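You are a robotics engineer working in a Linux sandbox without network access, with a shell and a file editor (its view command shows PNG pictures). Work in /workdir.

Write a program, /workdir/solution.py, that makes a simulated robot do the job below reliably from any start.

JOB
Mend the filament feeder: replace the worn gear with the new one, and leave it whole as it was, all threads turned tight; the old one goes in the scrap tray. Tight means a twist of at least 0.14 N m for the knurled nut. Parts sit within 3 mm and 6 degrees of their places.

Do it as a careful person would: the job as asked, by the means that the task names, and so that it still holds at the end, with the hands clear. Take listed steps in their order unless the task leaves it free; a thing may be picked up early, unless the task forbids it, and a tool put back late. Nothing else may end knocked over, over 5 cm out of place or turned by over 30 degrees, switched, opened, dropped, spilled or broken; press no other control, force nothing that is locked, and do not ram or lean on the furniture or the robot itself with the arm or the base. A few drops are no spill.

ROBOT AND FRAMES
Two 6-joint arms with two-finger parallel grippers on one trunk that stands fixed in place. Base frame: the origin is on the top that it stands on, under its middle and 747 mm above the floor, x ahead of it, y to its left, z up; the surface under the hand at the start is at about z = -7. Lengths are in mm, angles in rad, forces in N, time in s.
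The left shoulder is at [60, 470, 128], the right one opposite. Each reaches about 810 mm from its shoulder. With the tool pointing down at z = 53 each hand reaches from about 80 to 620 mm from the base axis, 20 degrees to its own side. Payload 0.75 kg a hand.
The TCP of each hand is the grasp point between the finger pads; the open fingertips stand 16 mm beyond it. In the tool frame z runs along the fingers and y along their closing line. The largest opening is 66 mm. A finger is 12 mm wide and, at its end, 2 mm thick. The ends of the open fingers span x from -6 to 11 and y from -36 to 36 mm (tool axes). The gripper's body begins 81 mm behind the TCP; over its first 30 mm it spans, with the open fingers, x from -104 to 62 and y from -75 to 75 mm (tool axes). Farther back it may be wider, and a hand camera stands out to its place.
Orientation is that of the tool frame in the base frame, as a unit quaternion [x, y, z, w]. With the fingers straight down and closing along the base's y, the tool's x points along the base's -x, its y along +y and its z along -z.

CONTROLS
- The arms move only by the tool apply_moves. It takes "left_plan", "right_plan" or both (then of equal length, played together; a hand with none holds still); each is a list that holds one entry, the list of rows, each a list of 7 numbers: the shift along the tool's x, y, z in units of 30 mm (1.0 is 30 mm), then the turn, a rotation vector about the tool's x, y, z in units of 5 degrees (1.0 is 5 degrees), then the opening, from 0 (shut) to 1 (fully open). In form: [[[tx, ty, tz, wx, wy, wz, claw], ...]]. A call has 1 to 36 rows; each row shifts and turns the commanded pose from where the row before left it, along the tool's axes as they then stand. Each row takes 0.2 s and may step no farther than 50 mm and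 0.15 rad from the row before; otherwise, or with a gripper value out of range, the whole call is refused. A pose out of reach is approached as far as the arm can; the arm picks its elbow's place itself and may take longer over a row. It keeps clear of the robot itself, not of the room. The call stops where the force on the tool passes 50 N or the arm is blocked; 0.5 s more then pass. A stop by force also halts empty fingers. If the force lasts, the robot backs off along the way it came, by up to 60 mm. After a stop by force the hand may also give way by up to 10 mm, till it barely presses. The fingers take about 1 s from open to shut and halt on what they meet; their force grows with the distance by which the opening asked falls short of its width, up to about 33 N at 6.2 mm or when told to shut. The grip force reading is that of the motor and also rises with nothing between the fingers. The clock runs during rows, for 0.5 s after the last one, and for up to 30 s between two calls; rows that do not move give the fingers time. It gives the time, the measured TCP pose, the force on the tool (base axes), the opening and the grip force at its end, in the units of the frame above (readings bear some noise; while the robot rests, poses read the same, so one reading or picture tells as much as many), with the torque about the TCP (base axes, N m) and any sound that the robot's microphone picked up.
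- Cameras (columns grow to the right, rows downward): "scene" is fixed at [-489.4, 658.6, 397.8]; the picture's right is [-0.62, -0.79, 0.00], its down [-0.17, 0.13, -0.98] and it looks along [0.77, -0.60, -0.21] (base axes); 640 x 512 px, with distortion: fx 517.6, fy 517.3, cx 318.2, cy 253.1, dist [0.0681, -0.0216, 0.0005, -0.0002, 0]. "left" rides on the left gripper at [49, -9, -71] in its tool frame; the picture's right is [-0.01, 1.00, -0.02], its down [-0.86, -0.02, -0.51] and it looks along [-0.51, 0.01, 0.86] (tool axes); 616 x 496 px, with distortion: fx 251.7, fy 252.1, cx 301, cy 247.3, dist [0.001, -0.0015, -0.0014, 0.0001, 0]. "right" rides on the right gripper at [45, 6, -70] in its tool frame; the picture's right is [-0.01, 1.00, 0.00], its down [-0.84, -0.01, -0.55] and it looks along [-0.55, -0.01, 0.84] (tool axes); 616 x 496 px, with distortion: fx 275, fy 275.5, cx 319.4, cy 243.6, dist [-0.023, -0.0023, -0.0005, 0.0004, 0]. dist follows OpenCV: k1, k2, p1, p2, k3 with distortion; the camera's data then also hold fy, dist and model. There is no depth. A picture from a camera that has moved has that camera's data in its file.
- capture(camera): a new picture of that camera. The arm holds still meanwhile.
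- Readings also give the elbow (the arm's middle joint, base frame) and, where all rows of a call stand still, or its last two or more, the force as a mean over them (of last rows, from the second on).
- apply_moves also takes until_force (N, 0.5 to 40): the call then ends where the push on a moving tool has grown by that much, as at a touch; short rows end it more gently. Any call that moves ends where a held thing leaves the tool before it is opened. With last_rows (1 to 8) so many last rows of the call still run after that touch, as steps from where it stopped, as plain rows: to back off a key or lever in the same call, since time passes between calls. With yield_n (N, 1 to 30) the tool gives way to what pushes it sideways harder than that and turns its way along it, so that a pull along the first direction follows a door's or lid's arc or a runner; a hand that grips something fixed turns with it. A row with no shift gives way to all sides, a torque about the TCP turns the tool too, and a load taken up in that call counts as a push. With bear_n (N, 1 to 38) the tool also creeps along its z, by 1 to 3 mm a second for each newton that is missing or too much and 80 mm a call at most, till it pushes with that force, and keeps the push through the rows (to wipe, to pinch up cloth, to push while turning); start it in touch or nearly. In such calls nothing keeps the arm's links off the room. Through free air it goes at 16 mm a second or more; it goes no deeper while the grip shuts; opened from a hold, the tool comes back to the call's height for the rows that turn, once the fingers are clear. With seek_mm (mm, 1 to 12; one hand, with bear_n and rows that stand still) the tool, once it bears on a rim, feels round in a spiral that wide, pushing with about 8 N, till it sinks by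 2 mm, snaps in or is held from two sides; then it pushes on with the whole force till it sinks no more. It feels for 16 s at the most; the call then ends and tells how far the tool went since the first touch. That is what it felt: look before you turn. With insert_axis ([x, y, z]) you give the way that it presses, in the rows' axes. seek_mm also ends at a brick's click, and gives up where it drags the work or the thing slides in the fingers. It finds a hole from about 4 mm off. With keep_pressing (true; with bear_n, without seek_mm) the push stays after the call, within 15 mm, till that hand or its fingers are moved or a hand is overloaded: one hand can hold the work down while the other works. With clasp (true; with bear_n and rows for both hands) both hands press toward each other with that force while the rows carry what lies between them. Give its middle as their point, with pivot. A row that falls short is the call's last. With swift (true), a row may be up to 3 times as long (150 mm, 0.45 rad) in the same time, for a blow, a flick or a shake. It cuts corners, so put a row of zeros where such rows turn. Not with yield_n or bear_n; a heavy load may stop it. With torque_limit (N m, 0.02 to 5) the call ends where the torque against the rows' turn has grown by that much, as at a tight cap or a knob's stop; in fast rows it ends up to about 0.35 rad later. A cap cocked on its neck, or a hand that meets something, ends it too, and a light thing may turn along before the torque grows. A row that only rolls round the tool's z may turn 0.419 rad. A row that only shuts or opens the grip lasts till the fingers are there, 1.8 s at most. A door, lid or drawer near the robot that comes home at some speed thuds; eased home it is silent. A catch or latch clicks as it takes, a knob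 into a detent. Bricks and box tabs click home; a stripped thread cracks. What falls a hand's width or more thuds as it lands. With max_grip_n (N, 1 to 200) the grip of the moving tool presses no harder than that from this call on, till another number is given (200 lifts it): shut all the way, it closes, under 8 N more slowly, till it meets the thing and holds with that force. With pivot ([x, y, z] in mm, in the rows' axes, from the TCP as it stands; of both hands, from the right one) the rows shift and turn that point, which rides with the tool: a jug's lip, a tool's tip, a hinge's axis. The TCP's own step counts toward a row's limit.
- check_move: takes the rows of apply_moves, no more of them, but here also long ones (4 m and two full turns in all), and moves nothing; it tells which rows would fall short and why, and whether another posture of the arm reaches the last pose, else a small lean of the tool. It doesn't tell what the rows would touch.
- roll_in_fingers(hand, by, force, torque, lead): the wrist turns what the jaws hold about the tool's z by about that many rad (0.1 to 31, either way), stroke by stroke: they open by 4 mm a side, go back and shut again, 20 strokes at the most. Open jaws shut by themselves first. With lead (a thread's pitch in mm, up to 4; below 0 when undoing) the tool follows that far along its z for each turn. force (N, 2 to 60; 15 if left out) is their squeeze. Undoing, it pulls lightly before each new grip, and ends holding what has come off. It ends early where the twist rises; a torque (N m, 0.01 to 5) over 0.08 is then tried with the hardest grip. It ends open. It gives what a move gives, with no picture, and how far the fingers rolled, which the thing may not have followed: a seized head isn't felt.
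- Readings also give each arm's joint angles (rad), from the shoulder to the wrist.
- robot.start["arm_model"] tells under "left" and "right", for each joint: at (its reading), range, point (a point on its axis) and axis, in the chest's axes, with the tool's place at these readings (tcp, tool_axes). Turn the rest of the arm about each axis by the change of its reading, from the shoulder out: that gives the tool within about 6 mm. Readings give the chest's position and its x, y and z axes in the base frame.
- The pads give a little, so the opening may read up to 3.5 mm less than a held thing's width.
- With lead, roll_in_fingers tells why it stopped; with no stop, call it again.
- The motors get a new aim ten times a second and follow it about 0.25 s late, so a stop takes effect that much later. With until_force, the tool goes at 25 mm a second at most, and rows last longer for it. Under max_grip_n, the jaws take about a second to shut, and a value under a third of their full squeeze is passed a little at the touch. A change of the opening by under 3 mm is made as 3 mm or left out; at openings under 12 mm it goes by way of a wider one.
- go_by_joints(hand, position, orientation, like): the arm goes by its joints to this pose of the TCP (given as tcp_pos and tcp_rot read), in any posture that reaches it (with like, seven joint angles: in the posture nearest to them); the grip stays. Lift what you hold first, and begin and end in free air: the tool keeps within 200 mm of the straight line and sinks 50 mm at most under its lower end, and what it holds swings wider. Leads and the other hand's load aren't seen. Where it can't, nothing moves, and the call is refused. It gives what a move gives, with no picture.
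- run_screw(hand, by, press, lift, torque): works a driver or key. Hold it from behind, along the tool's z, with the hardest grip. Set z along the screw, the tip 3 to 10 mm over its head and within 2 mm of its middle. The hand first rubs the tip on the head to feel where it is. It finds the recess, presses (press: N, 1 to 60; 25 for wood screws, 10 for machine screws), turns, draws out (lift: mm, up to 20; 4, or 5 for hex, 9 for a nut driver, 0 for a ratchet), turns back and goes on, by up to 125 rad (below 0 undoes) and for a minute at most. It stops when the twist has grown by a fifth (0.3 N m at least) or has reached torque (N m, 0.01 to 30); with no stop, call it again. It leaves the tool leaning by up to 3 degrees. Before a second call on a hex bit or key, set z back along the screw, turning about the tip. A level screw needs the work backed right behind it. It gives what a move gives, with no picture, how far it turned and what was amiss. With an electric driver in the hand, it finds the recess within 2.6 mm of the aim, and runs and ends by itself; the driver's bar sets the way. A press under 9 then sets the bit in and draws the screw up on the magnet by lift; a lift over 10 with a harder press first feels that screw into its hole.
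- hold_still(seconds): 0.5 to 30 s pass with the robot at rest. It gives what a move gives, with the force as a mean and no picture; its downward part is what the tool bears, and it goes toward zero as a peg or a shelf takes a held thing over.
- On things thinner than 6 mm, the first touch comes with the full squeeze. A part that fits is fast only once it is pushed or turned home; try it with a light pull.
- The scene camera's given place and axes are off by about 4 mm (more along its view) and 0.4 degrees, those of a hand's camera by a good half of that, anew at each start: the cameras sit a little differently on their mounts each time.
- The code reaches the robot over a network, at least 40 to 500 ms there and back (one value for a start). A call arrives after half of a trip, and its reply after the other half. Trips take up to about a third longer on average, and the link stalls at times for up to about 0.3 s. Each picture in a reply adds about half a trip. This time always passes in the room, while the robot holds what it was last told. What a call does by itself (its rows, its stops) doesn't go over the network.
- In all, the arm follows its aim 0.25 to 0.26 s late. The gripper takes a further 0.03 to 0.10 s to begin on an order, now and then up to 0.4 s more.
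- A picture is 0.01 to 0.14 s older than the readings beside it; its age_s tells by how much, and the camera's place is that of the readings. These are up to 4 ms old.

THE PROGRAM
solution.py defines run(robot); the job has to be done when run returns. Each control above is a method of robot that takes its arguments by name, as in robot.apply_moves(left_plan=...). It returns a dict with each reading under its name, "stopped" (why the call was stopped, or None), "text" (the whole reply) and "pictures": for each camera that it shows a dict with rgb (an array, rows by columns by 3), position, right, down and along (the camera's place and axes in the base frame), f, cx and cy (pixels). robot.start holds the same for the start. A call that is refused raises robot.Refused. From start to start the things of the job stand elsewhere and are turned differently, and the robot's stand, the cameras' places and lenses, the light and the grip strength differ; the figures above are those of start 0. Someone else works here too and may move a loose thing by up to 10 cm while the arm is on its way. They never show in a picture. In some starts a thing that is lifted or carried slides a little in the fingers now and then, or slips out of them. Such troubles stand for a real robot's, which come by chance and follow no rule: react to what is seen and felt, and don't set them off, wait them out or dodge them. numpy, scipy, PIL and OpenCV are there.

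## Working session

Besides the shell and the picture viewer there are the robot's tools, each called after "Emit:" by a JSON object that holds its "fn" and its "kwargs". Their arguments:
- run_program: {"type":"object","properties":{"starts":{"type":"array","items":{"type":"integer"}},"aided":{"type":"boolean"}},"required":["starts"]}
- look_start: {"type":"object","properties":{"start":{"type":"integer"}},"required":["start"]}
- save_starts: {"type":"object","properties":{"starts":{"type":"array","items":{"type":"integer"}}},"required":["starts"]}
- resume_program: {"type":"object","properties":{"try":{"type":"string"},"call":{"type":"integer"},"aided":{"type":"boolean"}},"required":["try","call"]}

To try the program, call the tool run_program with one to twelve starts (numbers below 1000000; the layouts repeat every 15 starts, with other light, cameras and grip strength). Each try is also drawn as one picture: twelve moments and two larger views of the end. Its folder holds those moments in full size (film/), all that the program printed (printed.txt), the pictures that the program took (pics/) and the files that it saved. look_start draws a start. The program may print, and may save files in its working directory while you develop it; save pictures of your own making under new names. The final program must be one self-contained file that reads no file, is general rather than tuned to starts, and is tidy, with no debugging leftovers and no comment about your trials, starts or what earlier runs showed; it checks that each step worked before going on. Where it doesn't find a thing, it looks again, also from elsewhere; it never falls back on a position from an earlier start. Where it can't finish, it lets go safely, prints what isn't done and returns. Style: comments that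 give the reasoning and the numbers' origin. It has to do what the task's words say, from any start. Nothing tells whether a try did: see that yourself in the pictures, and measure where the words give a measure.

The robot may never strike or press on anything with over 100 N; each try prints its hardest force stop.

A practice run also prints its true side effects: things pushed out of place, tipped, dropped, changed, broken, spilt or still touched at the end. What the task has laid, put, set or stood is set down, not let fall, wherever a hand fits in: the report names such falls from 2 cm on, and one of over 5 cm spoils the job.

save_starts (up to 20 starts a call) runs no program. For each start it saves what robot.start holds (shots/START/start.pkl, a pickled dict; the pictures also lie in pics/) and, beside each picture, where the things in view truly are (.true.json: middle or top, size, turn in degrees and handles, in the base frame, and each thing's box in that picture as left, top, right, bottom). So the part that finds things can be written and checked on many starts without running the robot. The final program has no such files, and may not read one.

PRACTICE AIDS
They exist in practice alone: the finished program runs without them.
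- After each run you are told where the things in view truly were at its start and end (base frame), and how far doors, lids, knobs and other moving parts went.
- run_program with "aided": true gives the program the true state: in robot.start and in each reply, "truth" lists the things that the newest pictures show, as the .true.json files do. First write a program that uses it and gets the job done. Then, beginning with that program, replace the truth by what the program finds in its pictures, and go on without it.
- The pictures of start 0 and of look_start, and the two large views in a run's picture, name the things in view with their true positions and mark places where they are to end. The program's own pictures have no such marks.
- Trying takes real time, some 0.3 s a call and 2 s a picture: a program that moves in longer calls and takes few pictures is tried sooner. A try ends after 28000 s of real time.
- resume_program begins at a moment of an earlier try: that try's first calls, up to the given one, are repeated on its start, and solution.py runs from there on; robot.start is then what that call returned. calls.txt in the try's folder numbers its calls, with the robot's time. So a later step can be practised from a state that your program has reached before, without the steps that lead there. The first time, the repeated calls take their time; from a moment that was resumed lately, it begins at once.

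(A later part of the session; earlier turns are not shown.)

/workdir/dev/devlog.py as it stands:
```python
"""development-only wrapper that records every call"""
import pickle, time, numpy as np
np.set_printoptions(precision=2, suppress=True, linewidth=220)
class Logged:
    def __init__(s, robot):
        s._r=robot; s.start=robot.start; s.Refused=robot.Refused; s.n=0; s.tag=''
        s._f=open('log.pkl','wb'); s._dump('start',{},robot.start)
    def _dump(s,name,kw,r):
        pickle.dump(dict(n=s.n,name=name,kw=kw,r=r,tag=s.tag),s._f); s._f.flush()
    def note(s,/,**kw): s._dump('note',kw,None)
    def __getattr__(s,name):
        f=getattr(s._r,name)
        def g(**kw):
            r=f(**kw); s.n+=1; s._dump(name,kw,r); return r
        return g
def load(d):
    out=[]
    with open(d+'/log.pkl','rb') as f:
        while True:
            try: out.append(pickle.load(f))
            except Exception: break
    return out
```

```bash
cd /workdir && ls runs | tail -12; ls runs/023_start5; cat runs/023_start5/out.txt | cut -c1-170 | head -230
```

```text
022_start1
022_start12
022_start13
022_start14
022_start2
022_start3
022_start4
022_start5
023_start1
023_start12
023_start2
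023_start5
calls.txt
ck191.pkl
ck305.pkl
ck331.pkl
ck358.pkl
ck389.pkl
ck41.pkl
ck418.pkl
ck453.pkl
ck542.pkl
ck578.pkl
ck683.pkl
ck718.pkl
ck88.pkl
film
film.png
log.pkl
out.txt
pics
printed.txt
solution.py
37 calibrated [7.   6.21] [122.16 -95.21  -1.47] 0.98 [array([-0.35,  0.11, -0.42,  3.05, -1.28, -2.88]), array([ 0.22, -0.22,  0.97, -3.92,  1.9 ,  3.29])] [0.56 1.41 0.
39     ! right  {'right hand out of reach, approached as far as the arm can': "row 6 (row 6: the arm would meet the robot's body; short by 26.0 mm and 0.052 rad)"}
40     ! right  {'right hand out of reach, approached as far as the arm can': "row 1 (row 1: the arm would meet the robot's body; short by 4.0 mm and 0.0 rad)"}
41   locate new gear 130 0.77 0.7 [   8.79 -159.6     2.66] [76.29  9.26  0.12]
41 CHECKPOINT 12
41 === carry knob aside
41   plan 0.04 right 0.0 15 60 [ 270.   -125.     -1.47] t 92.0
44   refit 0.69 [121.82 -95.16  -1.35] 63.04
44   on peg knob 0.68 [-0.07  0.01 -0.41]
48   refit 0.67 [121.81 -95.4   -1.47] 63.02
48   on peg knob 0.66 [-0.04 -0.12 -0.14]
48   lowered 1.21
50   grip knob True 26.0 [ 2.54  0.   18.89]
51     pull 4 [ 0.09 -0.1   0.18] [-0.4  0.8 -6.5]
52     pull 6 [ 0.09 -0.1   0.18] [ -0.2  -2.8 -11. ]
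53     pull 8 [ 0.15 -0.09  0.2 ] [ -0.1   0.  -11.3]
54     pull 9 [ 0.15 -0.09  0.2 ] [ -0.4   2.3 -12.9]
54   draw knob 0.2 [ -0.4   2.3 -12.9] 
55   hold 9.6 [35.25 19.58 60.87] [-0.17 -0.9  -0.41] [ 0.98 -0.18 -0.  ] [ 1.29  0.37  2.13 -0.85 -0.59 -1.03]
57   swung [ 1.12 -0.35  2.43 -1.11 -0.65 -0.87] [ 1.12 -0.36  2.43 -1.11 -0.66 -0.88] None
62   touch 6.28 [35.13 20.43 53.19]
65   holding [38.17 22.59 53.31] [  1.1 -16.3  28. ]
66     pull 10 [0.17 0.15 0.13] [  0.2   0.1 -11.4]
67     ! right  {'heard': 'pop'}
67     pull 12 [0.21 0.48 3.85] [-0.8 -3.5 -7.8]
68   draw knob 4.88 [-0.1  0.7 -4.1] pop
69   refit 0.68 [121.98 -94.93  -1.34] 63.04
69   along 0.13
74   swung [ 0.26 -0.33  1.67 -0.03  1.84  0.29] [ 0.25 -0.33  1.66 -0.02  1.85  0.3 ] None
81     in hand 0.01 0.62 [-0.13 -0.09  0.57 -0.01  0.02 -0.  ]
81     in hand 0.2 0.62 [-0.13 -0.08  0.57 -0.01  0.19 -0.  ]
81     in hand 0.01 0.62 [-0.13 -0.09  0.57 -0.01  0.02 -0.  ]
81     in hand 0.2 0.62 [-0.13 -0.08  0.57 -0.01  0.19 -0.  ]
81   in hand knob 0.62 [ 2.41 -0.09 19.47]
85   set down -0.82 [ 270.25 -125.78   -2.3 ] [-1.3 -1.9  0.8]
88   locate knob 8 0.53 0.63 [ 270.3  -125.83   -2.53] [ 0.05 -0.05 -0.23]
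88 CHECKPOINT 11
88 === carry first nut aside
88   plan 0.35 right 0.0 15 60 [ 240.   -185.     -1.34] t 182.8
92   refit 0.64 [122.24 -94.8   -1.17] 63.2
92   on peg first nut 0.68 [-0.09 -0.16  0.5 ]
94   refit 0.62 [121.98 -95.1   -1.45] 63.15
94   on peg first nut 0.65 [-0.04 -0.02  0.22]
94   lowered -0.1
100   refit 0.69 [122.17 -95.02  -1.76] 63.4
100   on peg first nut 0.71 [ 0.1  -0.02  0.51]
105   grip first nut True 20.2 [ 0.26  0.   19.45]
110   refit 0.69 [121.93 -95.06  -1.72] 63.36
110   on peg first nut 0.71 [ 0.13 -0.09  1.09]
113   grip first nut True 20.5 [-0.43  0.   19.48]
118   refit 0.69 [121.98 -95.33  -1.84] 63.52
118   on peg first nut 0.72 [ 0.11 -0.09  1.71]
121   grip first nut True 20.2 [ 0.01  0.   19.5 ]
126   refit 0.7 [121.81 -95.24  -1.61] 63.42
126   on peg first nut 0.72 [0.07 0.01 2.55]
130   grip first nut True 19.8 [-0.23  0.   19.03]
135   refit 0.69 [121.87 -95.22  -1.69] 63.4
135   on peg first nut 0.72 [ 0.11 -0.1   2.99]
139   grip first nut True 19.1 [ 0.11  0.   19.14]
141     pull 4 [ 0.14 -0.02  0.3 ] [-0.4 -0.9 -8.8]
142     pull 6 [-0.07 -0.06  0.51] [  0.9   1.7 -10.7]
142   draw first nut 0.51 [  0.9   1.7 -10.7] pop
147   refit 0.7 [121.57 -95.03  -1.41] 63.48
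147   on peg first nut 0.72 [ 0.05 -0.21  3.55]
150   grip first nut True 19.6 [-0.16  0.   18.87]
152     pull 4 [-0.06 -0.03  0.01] [-0.4 -1.3 -8.1]
153     pull 6 [-0.36  0.31  0.18] [ 1.8  3.7 -5.3]
153   draw first nut 0.18 [ 1.8  3.7 -5.3] pop
158   refit 0.7 [121.71 -94.9   -1.58] 63.57
158   on peg first nut 0.72 [ 0.05 -0.09  4.49]
163   grip first nut True 20.0 [ 0.17  0.   20.71]
165     pull 4 [0.03 0.09 0.11] [ -1.5  -2.5 -11.5]
166     pull 6 [0.03 0.16 0.19] [ -0.4  -2.1 -11.6]
166   draw first nut 0.19 [ -0.4  -2.1 -11.6] pop
171   refit 0.7 [121.89 -94.91  -1.61] 63.9
171   on peg first nut 0.73 [ 0.08 -0.09  5.21]
174   grip first nut True 20.5 [-0.1   0.   20.44]
176     pull 4 [0.33 0.36 1.65] [ 0.4 -1.  -2.6]
177   draw first nut 4.69 [ 1.   2.1 -3.6] pop
178   refit 0.68 [121.99 -94.44  -0.41] 63.5
178   along 1.2
184     in hand 0.01 0.67 [-0.09 -0.09  0.32  0.01  0.03  0.  ]
184     in hand 0.2 0.67 [-0.07 -0.09  0.29  0.01  0.23  0.  ]
184     in hand 0.01 0.67 [-0.09 -0.09  0.32  0.01  0.03  0.  ]
184     in hand 0.2 0.67 [-0.07 -0.09  0.29  0.01  0.23  0.  ]
184   in hand first nut 0.67 [-0.19 -0.09 20.76]
188   set down -0.07 [ 239.33 -184.72   -1.29] [ 1.4  2.  -0.5]
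191   locate first nut 8 0.7 0.72 [ 239.96 -184.11   -1.37] [ 0.63  0.61 -0.08]
191 CHECKPOINT 10
191 === carry second nut aside
191   plan 0.66 right 0.0 15 60 [ 185.   -230.     -0.41] t 367.6
195   refit 0.69 [121.57 -94.23  -1.96] 63.36
195   on peg second nut 0.74 [-0.06 -0.22  0.99]
197   refit 0.64 [121.57 -94.3   -1.98] 63.33
197   on peg second nut 0.72 [-0.01 -0.22  1.06]
197   lowered 0.57
209   refit 0.66 [121.23 -94.8   -1.19] 63.46
209   on peg second nut 0.72 [ 0.01 -0.25  0.47]
212   grip second nut True 19.1 [ 0.33  0.   19.96]
217   refit 0.66 [121.14 -95.07  -1.22] 63.61
217   on peg second nut 0.71 [ 0.02 -0.11  1.39]
225   grip second nut True 19.6 [ 0.43  0.   20.46]
230   refit 0.67 [120.45 -94.6   -1.24] 64.18
230   on peg second nut 0.7 [ 0.01 -0.27  1.96]
239   grip second nut True 20.0 [ 1.08  0.   15.65]
244   refit 0.68 [119.62 -95.55  -1.07] 65.12
244   on peg second nut 0.7 [ 0.03 -0.28  2.61]
254   grip second nut True 20.2 [-0.86  0.   18.7 ]
259   refit 0.67 [119.4  -95.79  -1.28] 65.13
259   on peg second nut 0.72 [ 0.03 -0.23  3.25]
269   grip second nut True 20.5 [ 0.43  0.   18.18]
271     pull 4 [ 0.03 -0.02  0.14] [ 0.3  3.1 -9.2]
272     pull 6 [ 0.15 -0.05  0.13] [  1.1   2.8 -12. ]
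272   draw second nut 0.13 [  1.1   2.8 -12. ] pop
277   refit 0.67 [118.75 -95.84  -1.24] 65.75
277   on peg second nut 0.7 [ 0.02 -0.26  3.91]
287   grip second nut True 20.0 [ 0.09  0.   20.16]
289     pull 4 [ 0.36 -0.12  0.65] [ 0.  -2.3 -4.7]
290     pull 6 [ 0.18 -0.03  3.1 ] [ 0.5 -0.4 -3.7]
291   draw second nut 5.66 [-0.7  0.3 -3.1] pop
292   refit 0.7 [118.24 -95.68  -1.39] 66.05
292   along -0.15
298     in hand 0.01 0.65 [-0.39  0.12  0.14  0.09  0.18 -0.01]
298     in hand 0.2 0.67 [-0.27  0.12 -0.03  0.12  1.87 -0.01]
298     in hand 0.01 0.65 [ 0.12 -0.17  0.18  0.09  0.18  0.  ]
298     in hand 0.2 0.68 [ 0.24 -0.18 -0.01  0.12  1.86  0.01]
298   in hand second nut 0.65 [-0.27  0.11 20.31]
302   set down -1.25 [ 186.05 -226.48   -1.65] [0.6 1.2 1.8]
305   locate second nut 8 0.67 0.7 [ 185.97 -227.1    -1.86] [-0.07 -0.61 -0.2 ]
305 CHECKPOINT 9
305 === carry cover aside
305   plan 1.1 right 0.0 0 90 [  80.   -250.     -1.39] t 571.5
309   refit 0.69 [118.77 -95.65  -1.34] 65.91
309   on peg cover 0.67 [-0.03 -0.01 -0.04]
311   refit 0.64 [118.41 -95.76  -1.41] 65.9
311   on peg cover 0.6 [-0.03  0.01 -0.05]
311   lowered -2.18
315   grip cover True 34.5 [ 2.29  0.   18.33]
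316     pull 4 [0.37 0.53 1.75] [-0.3  0.1 -3.8]
317   draw cover 6.63 [ 0.2 -1.1 -4. ] pop
318   refit 0.72 [118.86 -95.75  -1.5 ] 66.03
318   along -0.08
324     in hand 0.01 0.74 [ 0.06 -0.09 -0.23  0.15 -0.19 -0.02]
324     in hand 0.2 0.74 [ 0.06 -0.09 -0.21  0.14 -0.23 -0.02]
324     in hand 0.01 0.74 [ 0.06 -0.09 -0.23  0.15 -0.19 -0.02]
324     in hand 0.2 0.74 [ 0.06 -0.09 -0.21  0.14 -0.23 -0.02]
324   in hand cover 0.74 [ 2.33 -0.1  18.11]
328   set down -0.28 [  79.6  -249.71   -1.64] [0.1 1.9 0.7]
331   locate cover 8 0.54 0.72 [  79.97 -250.02   -2.3 ] [ 0.37 -0.31 -0.66]
331 CHECKPOINT 8
331 === carry worn gear in the scrap tray
331   plan 0.65 right 0.0 15 30 [231.46  22.96   2.53] t 618.0
335   refit 0.62 [118.85 -95.42  -2.01] 66.05
335   on peg worn gear 0.58 [-0.19  0.01  0.24]
338   refit 0.54 [118.59 -95.92  -1.54] 66.0
338   on peg worn gear 0.5 [-0.24  0.07 -0.15]
338   lowered 0.19
341   grip worn gear True 19.6 [ 1.73  0.   26.49]
342     pull 4 [0.08 0.45 1.16] [ 0.6 -1.5 -4.1]
343     pull 6 [-0.14  0.45  3.47] [-0.3 -3.1 -5.5]
344   draw worn gear 5.63 [-0.1  0.1 -5.3] pop
345   refit 0.55 [118.69 -95.76  -1.46] 66.14
345   along 0.08
351     in hand 0.01 0.57 [-0.19 -0.13 -0.12  0.07 -0.    0.  ]
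351     in hand 0.2 0.57 [-0.23 -0.11 -0.05  0.05 -0.09  0.  ]
351     in hand 0.01 0.57 [ 0.4  -0.25 -0.1   0.06 -0.    0.01]
351     in hand 0.2 0.56 [-0.17 -0.13  0.68 -0.09 -1.94 -0.01]
351   in hand worn gear 0.57 [ 1.54 -0.14 26.37]
355   set down 0.09 [232.2   24.06   2.71] [1.7 6.9 1.2]
358   locate worn gear 8 0.48 0.61 [232.12  23.79   2.23] [-0.08 -0.27 -0.48]
358 CHECKPOINT 7
358 === carry new gear on the feeder
358   plan 0.69 right 0.0 15 15 [119.48 -93.97  51.41] t 666.3
363   locate new gear 12 0.79 0.72 [   8.21 -161.3     3.33] [-0.57 -1.7   0.67]
365   locate new gear 12 0.7 0.7 [   8.2  -161.19    2.99] [-0.01  0.12 -0.34]
365   lowered 0.55
368   grip new gear True 19.8 [ 1.83  0.   27.15]
372     in hand 0.01 0.7 [-0.13 -0.07  0.38  0.19  0.05  0.  ]
372     in hand 0.2 0.7 [-0.13 -0.08  0.37  0.18  0.13  0.  ]
372     in hand 0.01 0.7 [-0.13 -0.07  0.38  0.19  0.05  0.  ]
372     in hand 0.2 0.7 [-0.13 -0.08  0.37  0.18  0.13  0.  ]
372   in hand new gear 0.7 [ 1.72 -0.12 27.53]
372   refit 0.65 [118.45 -95.48  -2.  ] 65.89
383   touch 0.58 [  1.51  -2.08 -42.97] [-0.9  0.6  2.3]
384   sought -41.32 [ 0.25  0.27 -1.06] [0.  1.9 6.5]
385   down 1.39 [-0.2 -4.  -1.7]
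389   refit 0.63 [118.98 -95.61  -2.31] 66.06
389   on peg new gear 0.6 [-0.05 -0.28  0.8 ]
389 CHECKPOINT 6
389 === carry cover on the feeder
389   plan 0.01 right 0.0 0 0 [118.98 -95.61  72.1 ] t 733.3
394   locate cover 12 0.58 0.72 [  79.81 -249.81   -1.76] [-0.16  0.2   0.53]
400   locate cover 12 0.57 0.72 [  79.51 -249.78   -1.44] [-0.3   0.04  0.33]
400   lowered 0.49
402   grip cover True 34.5 [ 2.63  0.   18.08]
406     in hand 0.01 0.68 [ 0.05 -0.09  0.16  0.25 -0.05 -0.03]
406     in hand 0.2 0.68 [ 0.05 -0.09  0.16  0.24 -0.06 -0.03]
406     in hand 0.01 0.68 [ 0.05 -0.09  0.16  0.25 -0.05 -0.03]
406     in hand 0.2 0.68 [ 0.05 -0.09  0.16  0.24 -0.06 -0.03]
406   in hand cover 0.68 [ 2.68 -0.11 18.24]
406   refit 0.74 [118.85 -95.89  -1.51] 66.14
412   touch -5.8 [ -0.06  -0.4  -10.25] [0.6 0.8 2.5]
414   down 0.18 [-0.7 -3.3 -0.3]
418   refit 0.66 [118.52 -96.2   -1.57] 65.93
418   on peg cover 0.63 [-0.04 -0.01  0.  ]
418 CHECKPOINT 5
418 === carry first nut on the feeder
418   plan 0.0 right 0.0 210 15 [133.69 -62.23  80.67] t 787.8
423   locate first nut 12 0.7 0.73 [ 239.8  -183.91   -1.59] [-0.15  0.19 -0.22]
425   locate first nut 12 0.47 0.61 [ 239.63 -183.81   -1.72] [-0.17  0.1  -0.14]
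425   lowered -0.47
427   grip first nut True 20.0 [ 0.54  0.   19.59]
431     in hand 0.01 0.74 [ 0.23 -0.1  -0.34 -0.02  0.05  0.  ]
431     in hand 0.2 0.74 [ 0.26 -0.1  -0.39 -0.01  0.33  0.  ]
431     in hand 0.01 0.74 [ 0.23 -0.1  -0.34 -0.02  0.05  0.  ]
431     in hand 0.2 0.74 [ 0.26 -0.1  -0.39 -0.01  0.33  0.  ]
431   in hand first nut 0.74 [ 0.77 -0.1  19.25]
431   refit 0.68 [118.61 -95.98  -1.23] 65.9
438   touch 0.03 [-0.85 -0.61 -8.25] [ 0.4 -1.   0.1]
440   sought -3.87 [-4.09  0.27 -4.34] [ 0.3 -2.8 -0.4]
444     pull 4 [0.17 0.82 1.85] [ -0.7  -5.5 -14.8]
446     pull 6 [0.99 1.75 5.26] [  0.2  -0.6 -12.9]
446   draw first nut 5.26 [  0.2  -0.6 -12.9] 
447   refit 0.64 [124.11 -89.94   1.91] 70.03
447   along 3.13
453   refit 0.66 [124.78 -86.07  -1.57] 70.49
453   on peg first nut 0.74 [ 0.13 -0.38  4.77]
453 CHECKPOINT 4
459   refit 0.7 [124.41 -86.38  -2.1 ] 70.16
459   on peg first nut 0.73 [ 0.05 -0.26  4.73]
```

View /workdir/start0/pics/000_scene.png

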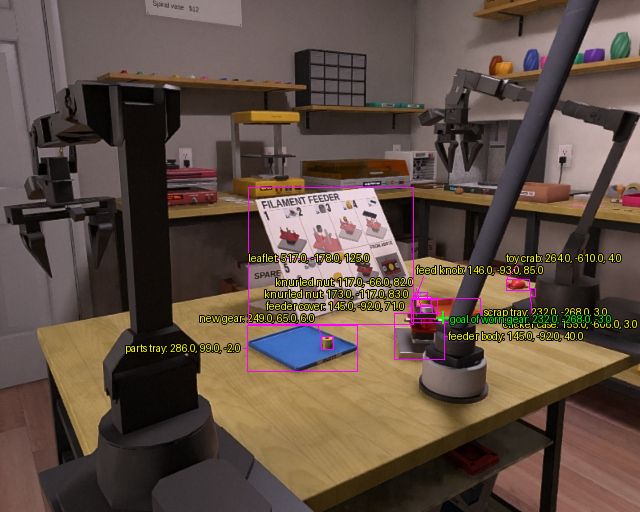

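```bash
cd /workdir && grep -h "tighten\|stroke" runs/023_start5/out.txt runs/023_start12/out.txt runs/023_start2/out.txt runs/020_start0/out.txt | cut -c1-220; cat dev/tight.py; python dev/tight.py runs/023_start12 | cut -c1-200 | head -70; tail -42 runs/023_start5/out.txt | grep -v "in hand 0"
```

```text
464   stroke 4.73 True 2.69 0.03
472   stroke 4.32 True 2.7 -0.01
480   stroke 3.36 True 2.7 -0.03
489   stroke 2.66 True 2.69 0.01
501   stroke 2.28 True 2.69 -0.03
511   stroke 1.66 True 2.68 0.04
521   stroke 0.76 False -0.87 -0.29
539   tighten 0.12 -0.89 [0.16 0.28 0.2  0.34 0.27 0.42 0.33 0.29]
589   stroke 3.92 True 2.68 -0.03
597   stroke 3.45 True 2.69 0.01
607   stroke 2.86 True 2.69 0.01
616   stroke 2.03 True 2.69 -0.05
625   stroke 1.49 True 2.68 -0.02
634   stroke 0.92 True 2.68 -0.02
643   stroke 0.23 False -1.57 -0.23
680   tighten -0.44 -0.49 [0.2  0.19 0.06 0.17 0.24 0.25 0.27 0.36 0.2  0.32 0.2  0.33 0.33 0.25 0.34 0.3  0.27 0.38 0.3  0.27 0.46 0.41 0.33]
462   stroke 4.18 True 2.69 0.03
470   stroke 3.61 True 2.7 0.02
479   stroke 3.01 True 2.69 0.04
491   stroke 2.3 True 2.7 0.03
506   stroke 1.71 True 2.69 0.0
521   stroke 1.31 True 2.68 0.05
532   stroke 0.55 True 2.69 0.0
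540   stroke 0.0 False -1.69 -0.35
562   tighten -0.22 -0.8 [0.17 0.29 0.22 0.29 0.23 0.36 0.29 0.22 0.38 0.27 0.48 0.33 0.28]
610   stroke 3.85 True 2.7 -0.01
625   stroke 3.12 True 2.7 -0.01
636   stroke 2.5 True 2.69 0.01
646   stroke 2.72 True 2.69 0.03
656   stroke 1.82 True 2.7 0.0
671   stroke 1.12 True 2.69 0.05
683   stroke 1.18 True 2.69 0.02
691   stroke 0.68 False -2.02 -0.19
728   tighten -0.09 -0.56 [0.27 0.29 0.21 0.27 0.31 0.2  0.32 0.28 0.18 0.33 0.25 0.39 0.29 0.21 0.39 0.25 0.42 0.32 0.24 0.41 0.36 0.27 0.27 0.46 0.36 0.34]
525   stroke 4.83 True 2.7 0.01
534   stroke 4.07 True 2.69 0.03
542   stroke 3.2 True 2.69 0.0
556   stroke 2.59 True 2.69 0.01
568   stroke 1.87 True 2.69 0.04
577   stroke 1.21 True 2.69 0.09
586   stroke 0.66 False -2.02 -0.28
607   tighten 0.8 -0.91 [0.33 0.32 0.24 0.31 0.27 0.41 0.33 0.28]
664   stroke 4.1 True 2.69 0.01
    yield f"tighten the {nut.name}", lambda nut=nut: self.screw_down(nut)
394   stroke 4.21 True 2.69 0.04
403   stroke 3.54 True 2.69 0.03
412   stroke 2.68 True 2.7 0.07
420   stroke 2.39 True 2.69 0.02
429   stroke 1.62 True 2.69 0.02
440   stroke 1.23 True 2.69 -0.03
448   stroke 0.14 False -0.73 0.01
468   tighten 1.08 -0.74 [0.14 0.02 0.1  0.15 0.26 0.35 0.28 0.22 0.38 0.32 0.3 ]
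505   stroke 3.69 True 2.69 0.0
513   stroke 3.23 True 2.69 0.04
521   stroke 2.53 True 2.69 0.0
529   stroke 1.75 True 2.7 0.0
538   stroke 1.27 True 2.69 0.01
548   stroke 0.58 True 2.69 0.01
556   stroke -0.21 False -0.93 -0.25
577   tighten 0.51 -0.8 [0.15 0.18 0.26 0.39 0.3  0.25 0.39 0.31 0.27 0.43 0.34 0.32]
import sys,re; sys.path.insert(0,'/workdir/dev')
from devlog import *
for d in sys.argv[1:]:
    o=open(d+'/out.txt').read(); L=load(d)
    for m in re.finditer(r'(\d+)   stroke [^\n]*\n(?:(?!   stroke).)*?\n(\d+)   tighten',o,re.S):
        a,b=int(m[1]),int(m[2]); print(d[5:],end=': '); base=None
        for e in L:
            if a<=e['n']<=b+1 and e['name']=='apply_moves':
                s=[k[:-5] for k in e['kw'] if 'plan' in k][0]; r=e['r']; T=r['truth']; f=[t for t in T if t['name']=='feeder body'][0]
                n=min([t for t in T if 'nut' in t['name']],key=lambda t:np.linalg.norm(np.subtract(t['centre'],r[s+'_tcp_pos'])))
                if base is None: base=n['yaw']-f['yaw'],f['yaw']
                if e['kw'][s+'_plan'][0][0][6]==0 or e['n']==b+1: print('%d/%d/%.2f'%((base[0]-n['yaw']+f['yaw']+180)%360-180,base[1]-f['yaw'],r[s+'_wrist_torque'][2]),end=' ')
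        print()
023_start12: 0/0/-0.35 -1/0/-0.03 -1/0/0.17 -1/0/0.29 0/0/0.22 0/0/0.29 0/0/0.23 0/0/0.36 1/0/0.29 1/0/0.22 2/0/0.38 2/0/0.27 3/0/0.48 4/0/0.33 4/0/0.28 4/0/0.03 
023_start12: 0/0/-0.19 0/0/0.00 0/0/0.27 1/1/0.29 2/1/0.21 3/1/0.27 5/1/0.31 6/1/0.20 7/1/0.32 8/1/0.28 8/1/0.18 9/1/0.33 10/1/0.25 11/1/0.39 12/1/0.29 12/1/0.21 13/1/0.39 14/1/0.25 15/1/0.42 16/1/0.3
620   refit 0.69 [125.37 -90.28  -1.43] 71.07
620   on peg second nut 0.68 [-0.02 -0.23  1.49]
624   grip second nut True 20.0 [ 0.44  0.   18.86]
625   stroke 1.49 True 2.68 -0.02
629   refit 0.69 [125.05 -90.55  -1.51] 70.96
629   on peg second nut 0.7 [-0.03 -0.18  0.92]
633   grip second nut True 19.1 [-0.21  0.   18.87]
634   stroke 0.92 True 2.68 -0.02
638   refit 0.69 [124.78 -90.84  -1.68] 71.13
638   on peg second nut 0.69 [-0.02 -0.15  0.23]
642   grip second nut True 19.3 [-0.4   0.   19.27]
643     ! right stopped in row 4 (right hand): the torque grew by the amount asked; the commanded pose is now the measured one {}
643   stroke 0.23 False -1.57 -0.23
647   refit 0.66 [125.6  -90.78  -1.19] 70.79
647   on peg second nut 0.66 [-0.06 -0.01 -0.44]
657   grip second nut True 20.0 [ 0.35  0.   17.97]
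680   tighten -0.44 -0.49 [0.2  0.19 0.06 0.17 0.24 0.25 0.27 0.36 0.2  0.32 0.2  0.33 0.33 0.25 0.34 0.3  0.27 0.38 0.3  0.27 0.46 0.41 0.33]
683   refit 0.7 [125.76 -90.74  -1.79] 70.62
683   on peg second nut 0.71 [-0.   -0.18  0.23]
683 CHECKPOINT 1
683 === carry knob on the feeder
683   plan 0.0 right 0.0 15 15 [126.41 -88.89  83.39] t 1250.4
688   locate knob 12 0.54 0.64 [ 270.02 -125.76   -2.36] [-0.28  0.06  0.17]
690   locate knob 12 0.5 0.57 [ 269.95 -125.78   -2.29] [-0.07 -0.01  0.07]
690   lowered -0.16
693   grip knob True 26.0 [ 2.42  0.   18.44]
697   in hand knob 0.65 [ 2.51 -0.16 18.16]
697   refit 0.69 [126.02 -90.69  -1.58] 70.54
707   touch -5.11 [ 0.69  0.26 -4.99] [-0.4  0.8  2.7]
709   down 0.61 [0.9 0.9 3.5]
710   press 8 0.51 [ 0.   3.7 15.1] 
711   press 12 0.41 [ 0.3  2.2 17.2] 
712   press 16 0.32 [ 0.9  5.1 24.1] 
713     ! right  {'heard': 'snap'}
713   press 20 -0.71 [ 0.2  6.  23.5] snap
718   refit 0.69 [125.81 -90.94  -1.4 ] 70.55
718   on peg knob 0.68 [-0.   -0.03 -0.4 ]
718 CHECKPOINT 0
```

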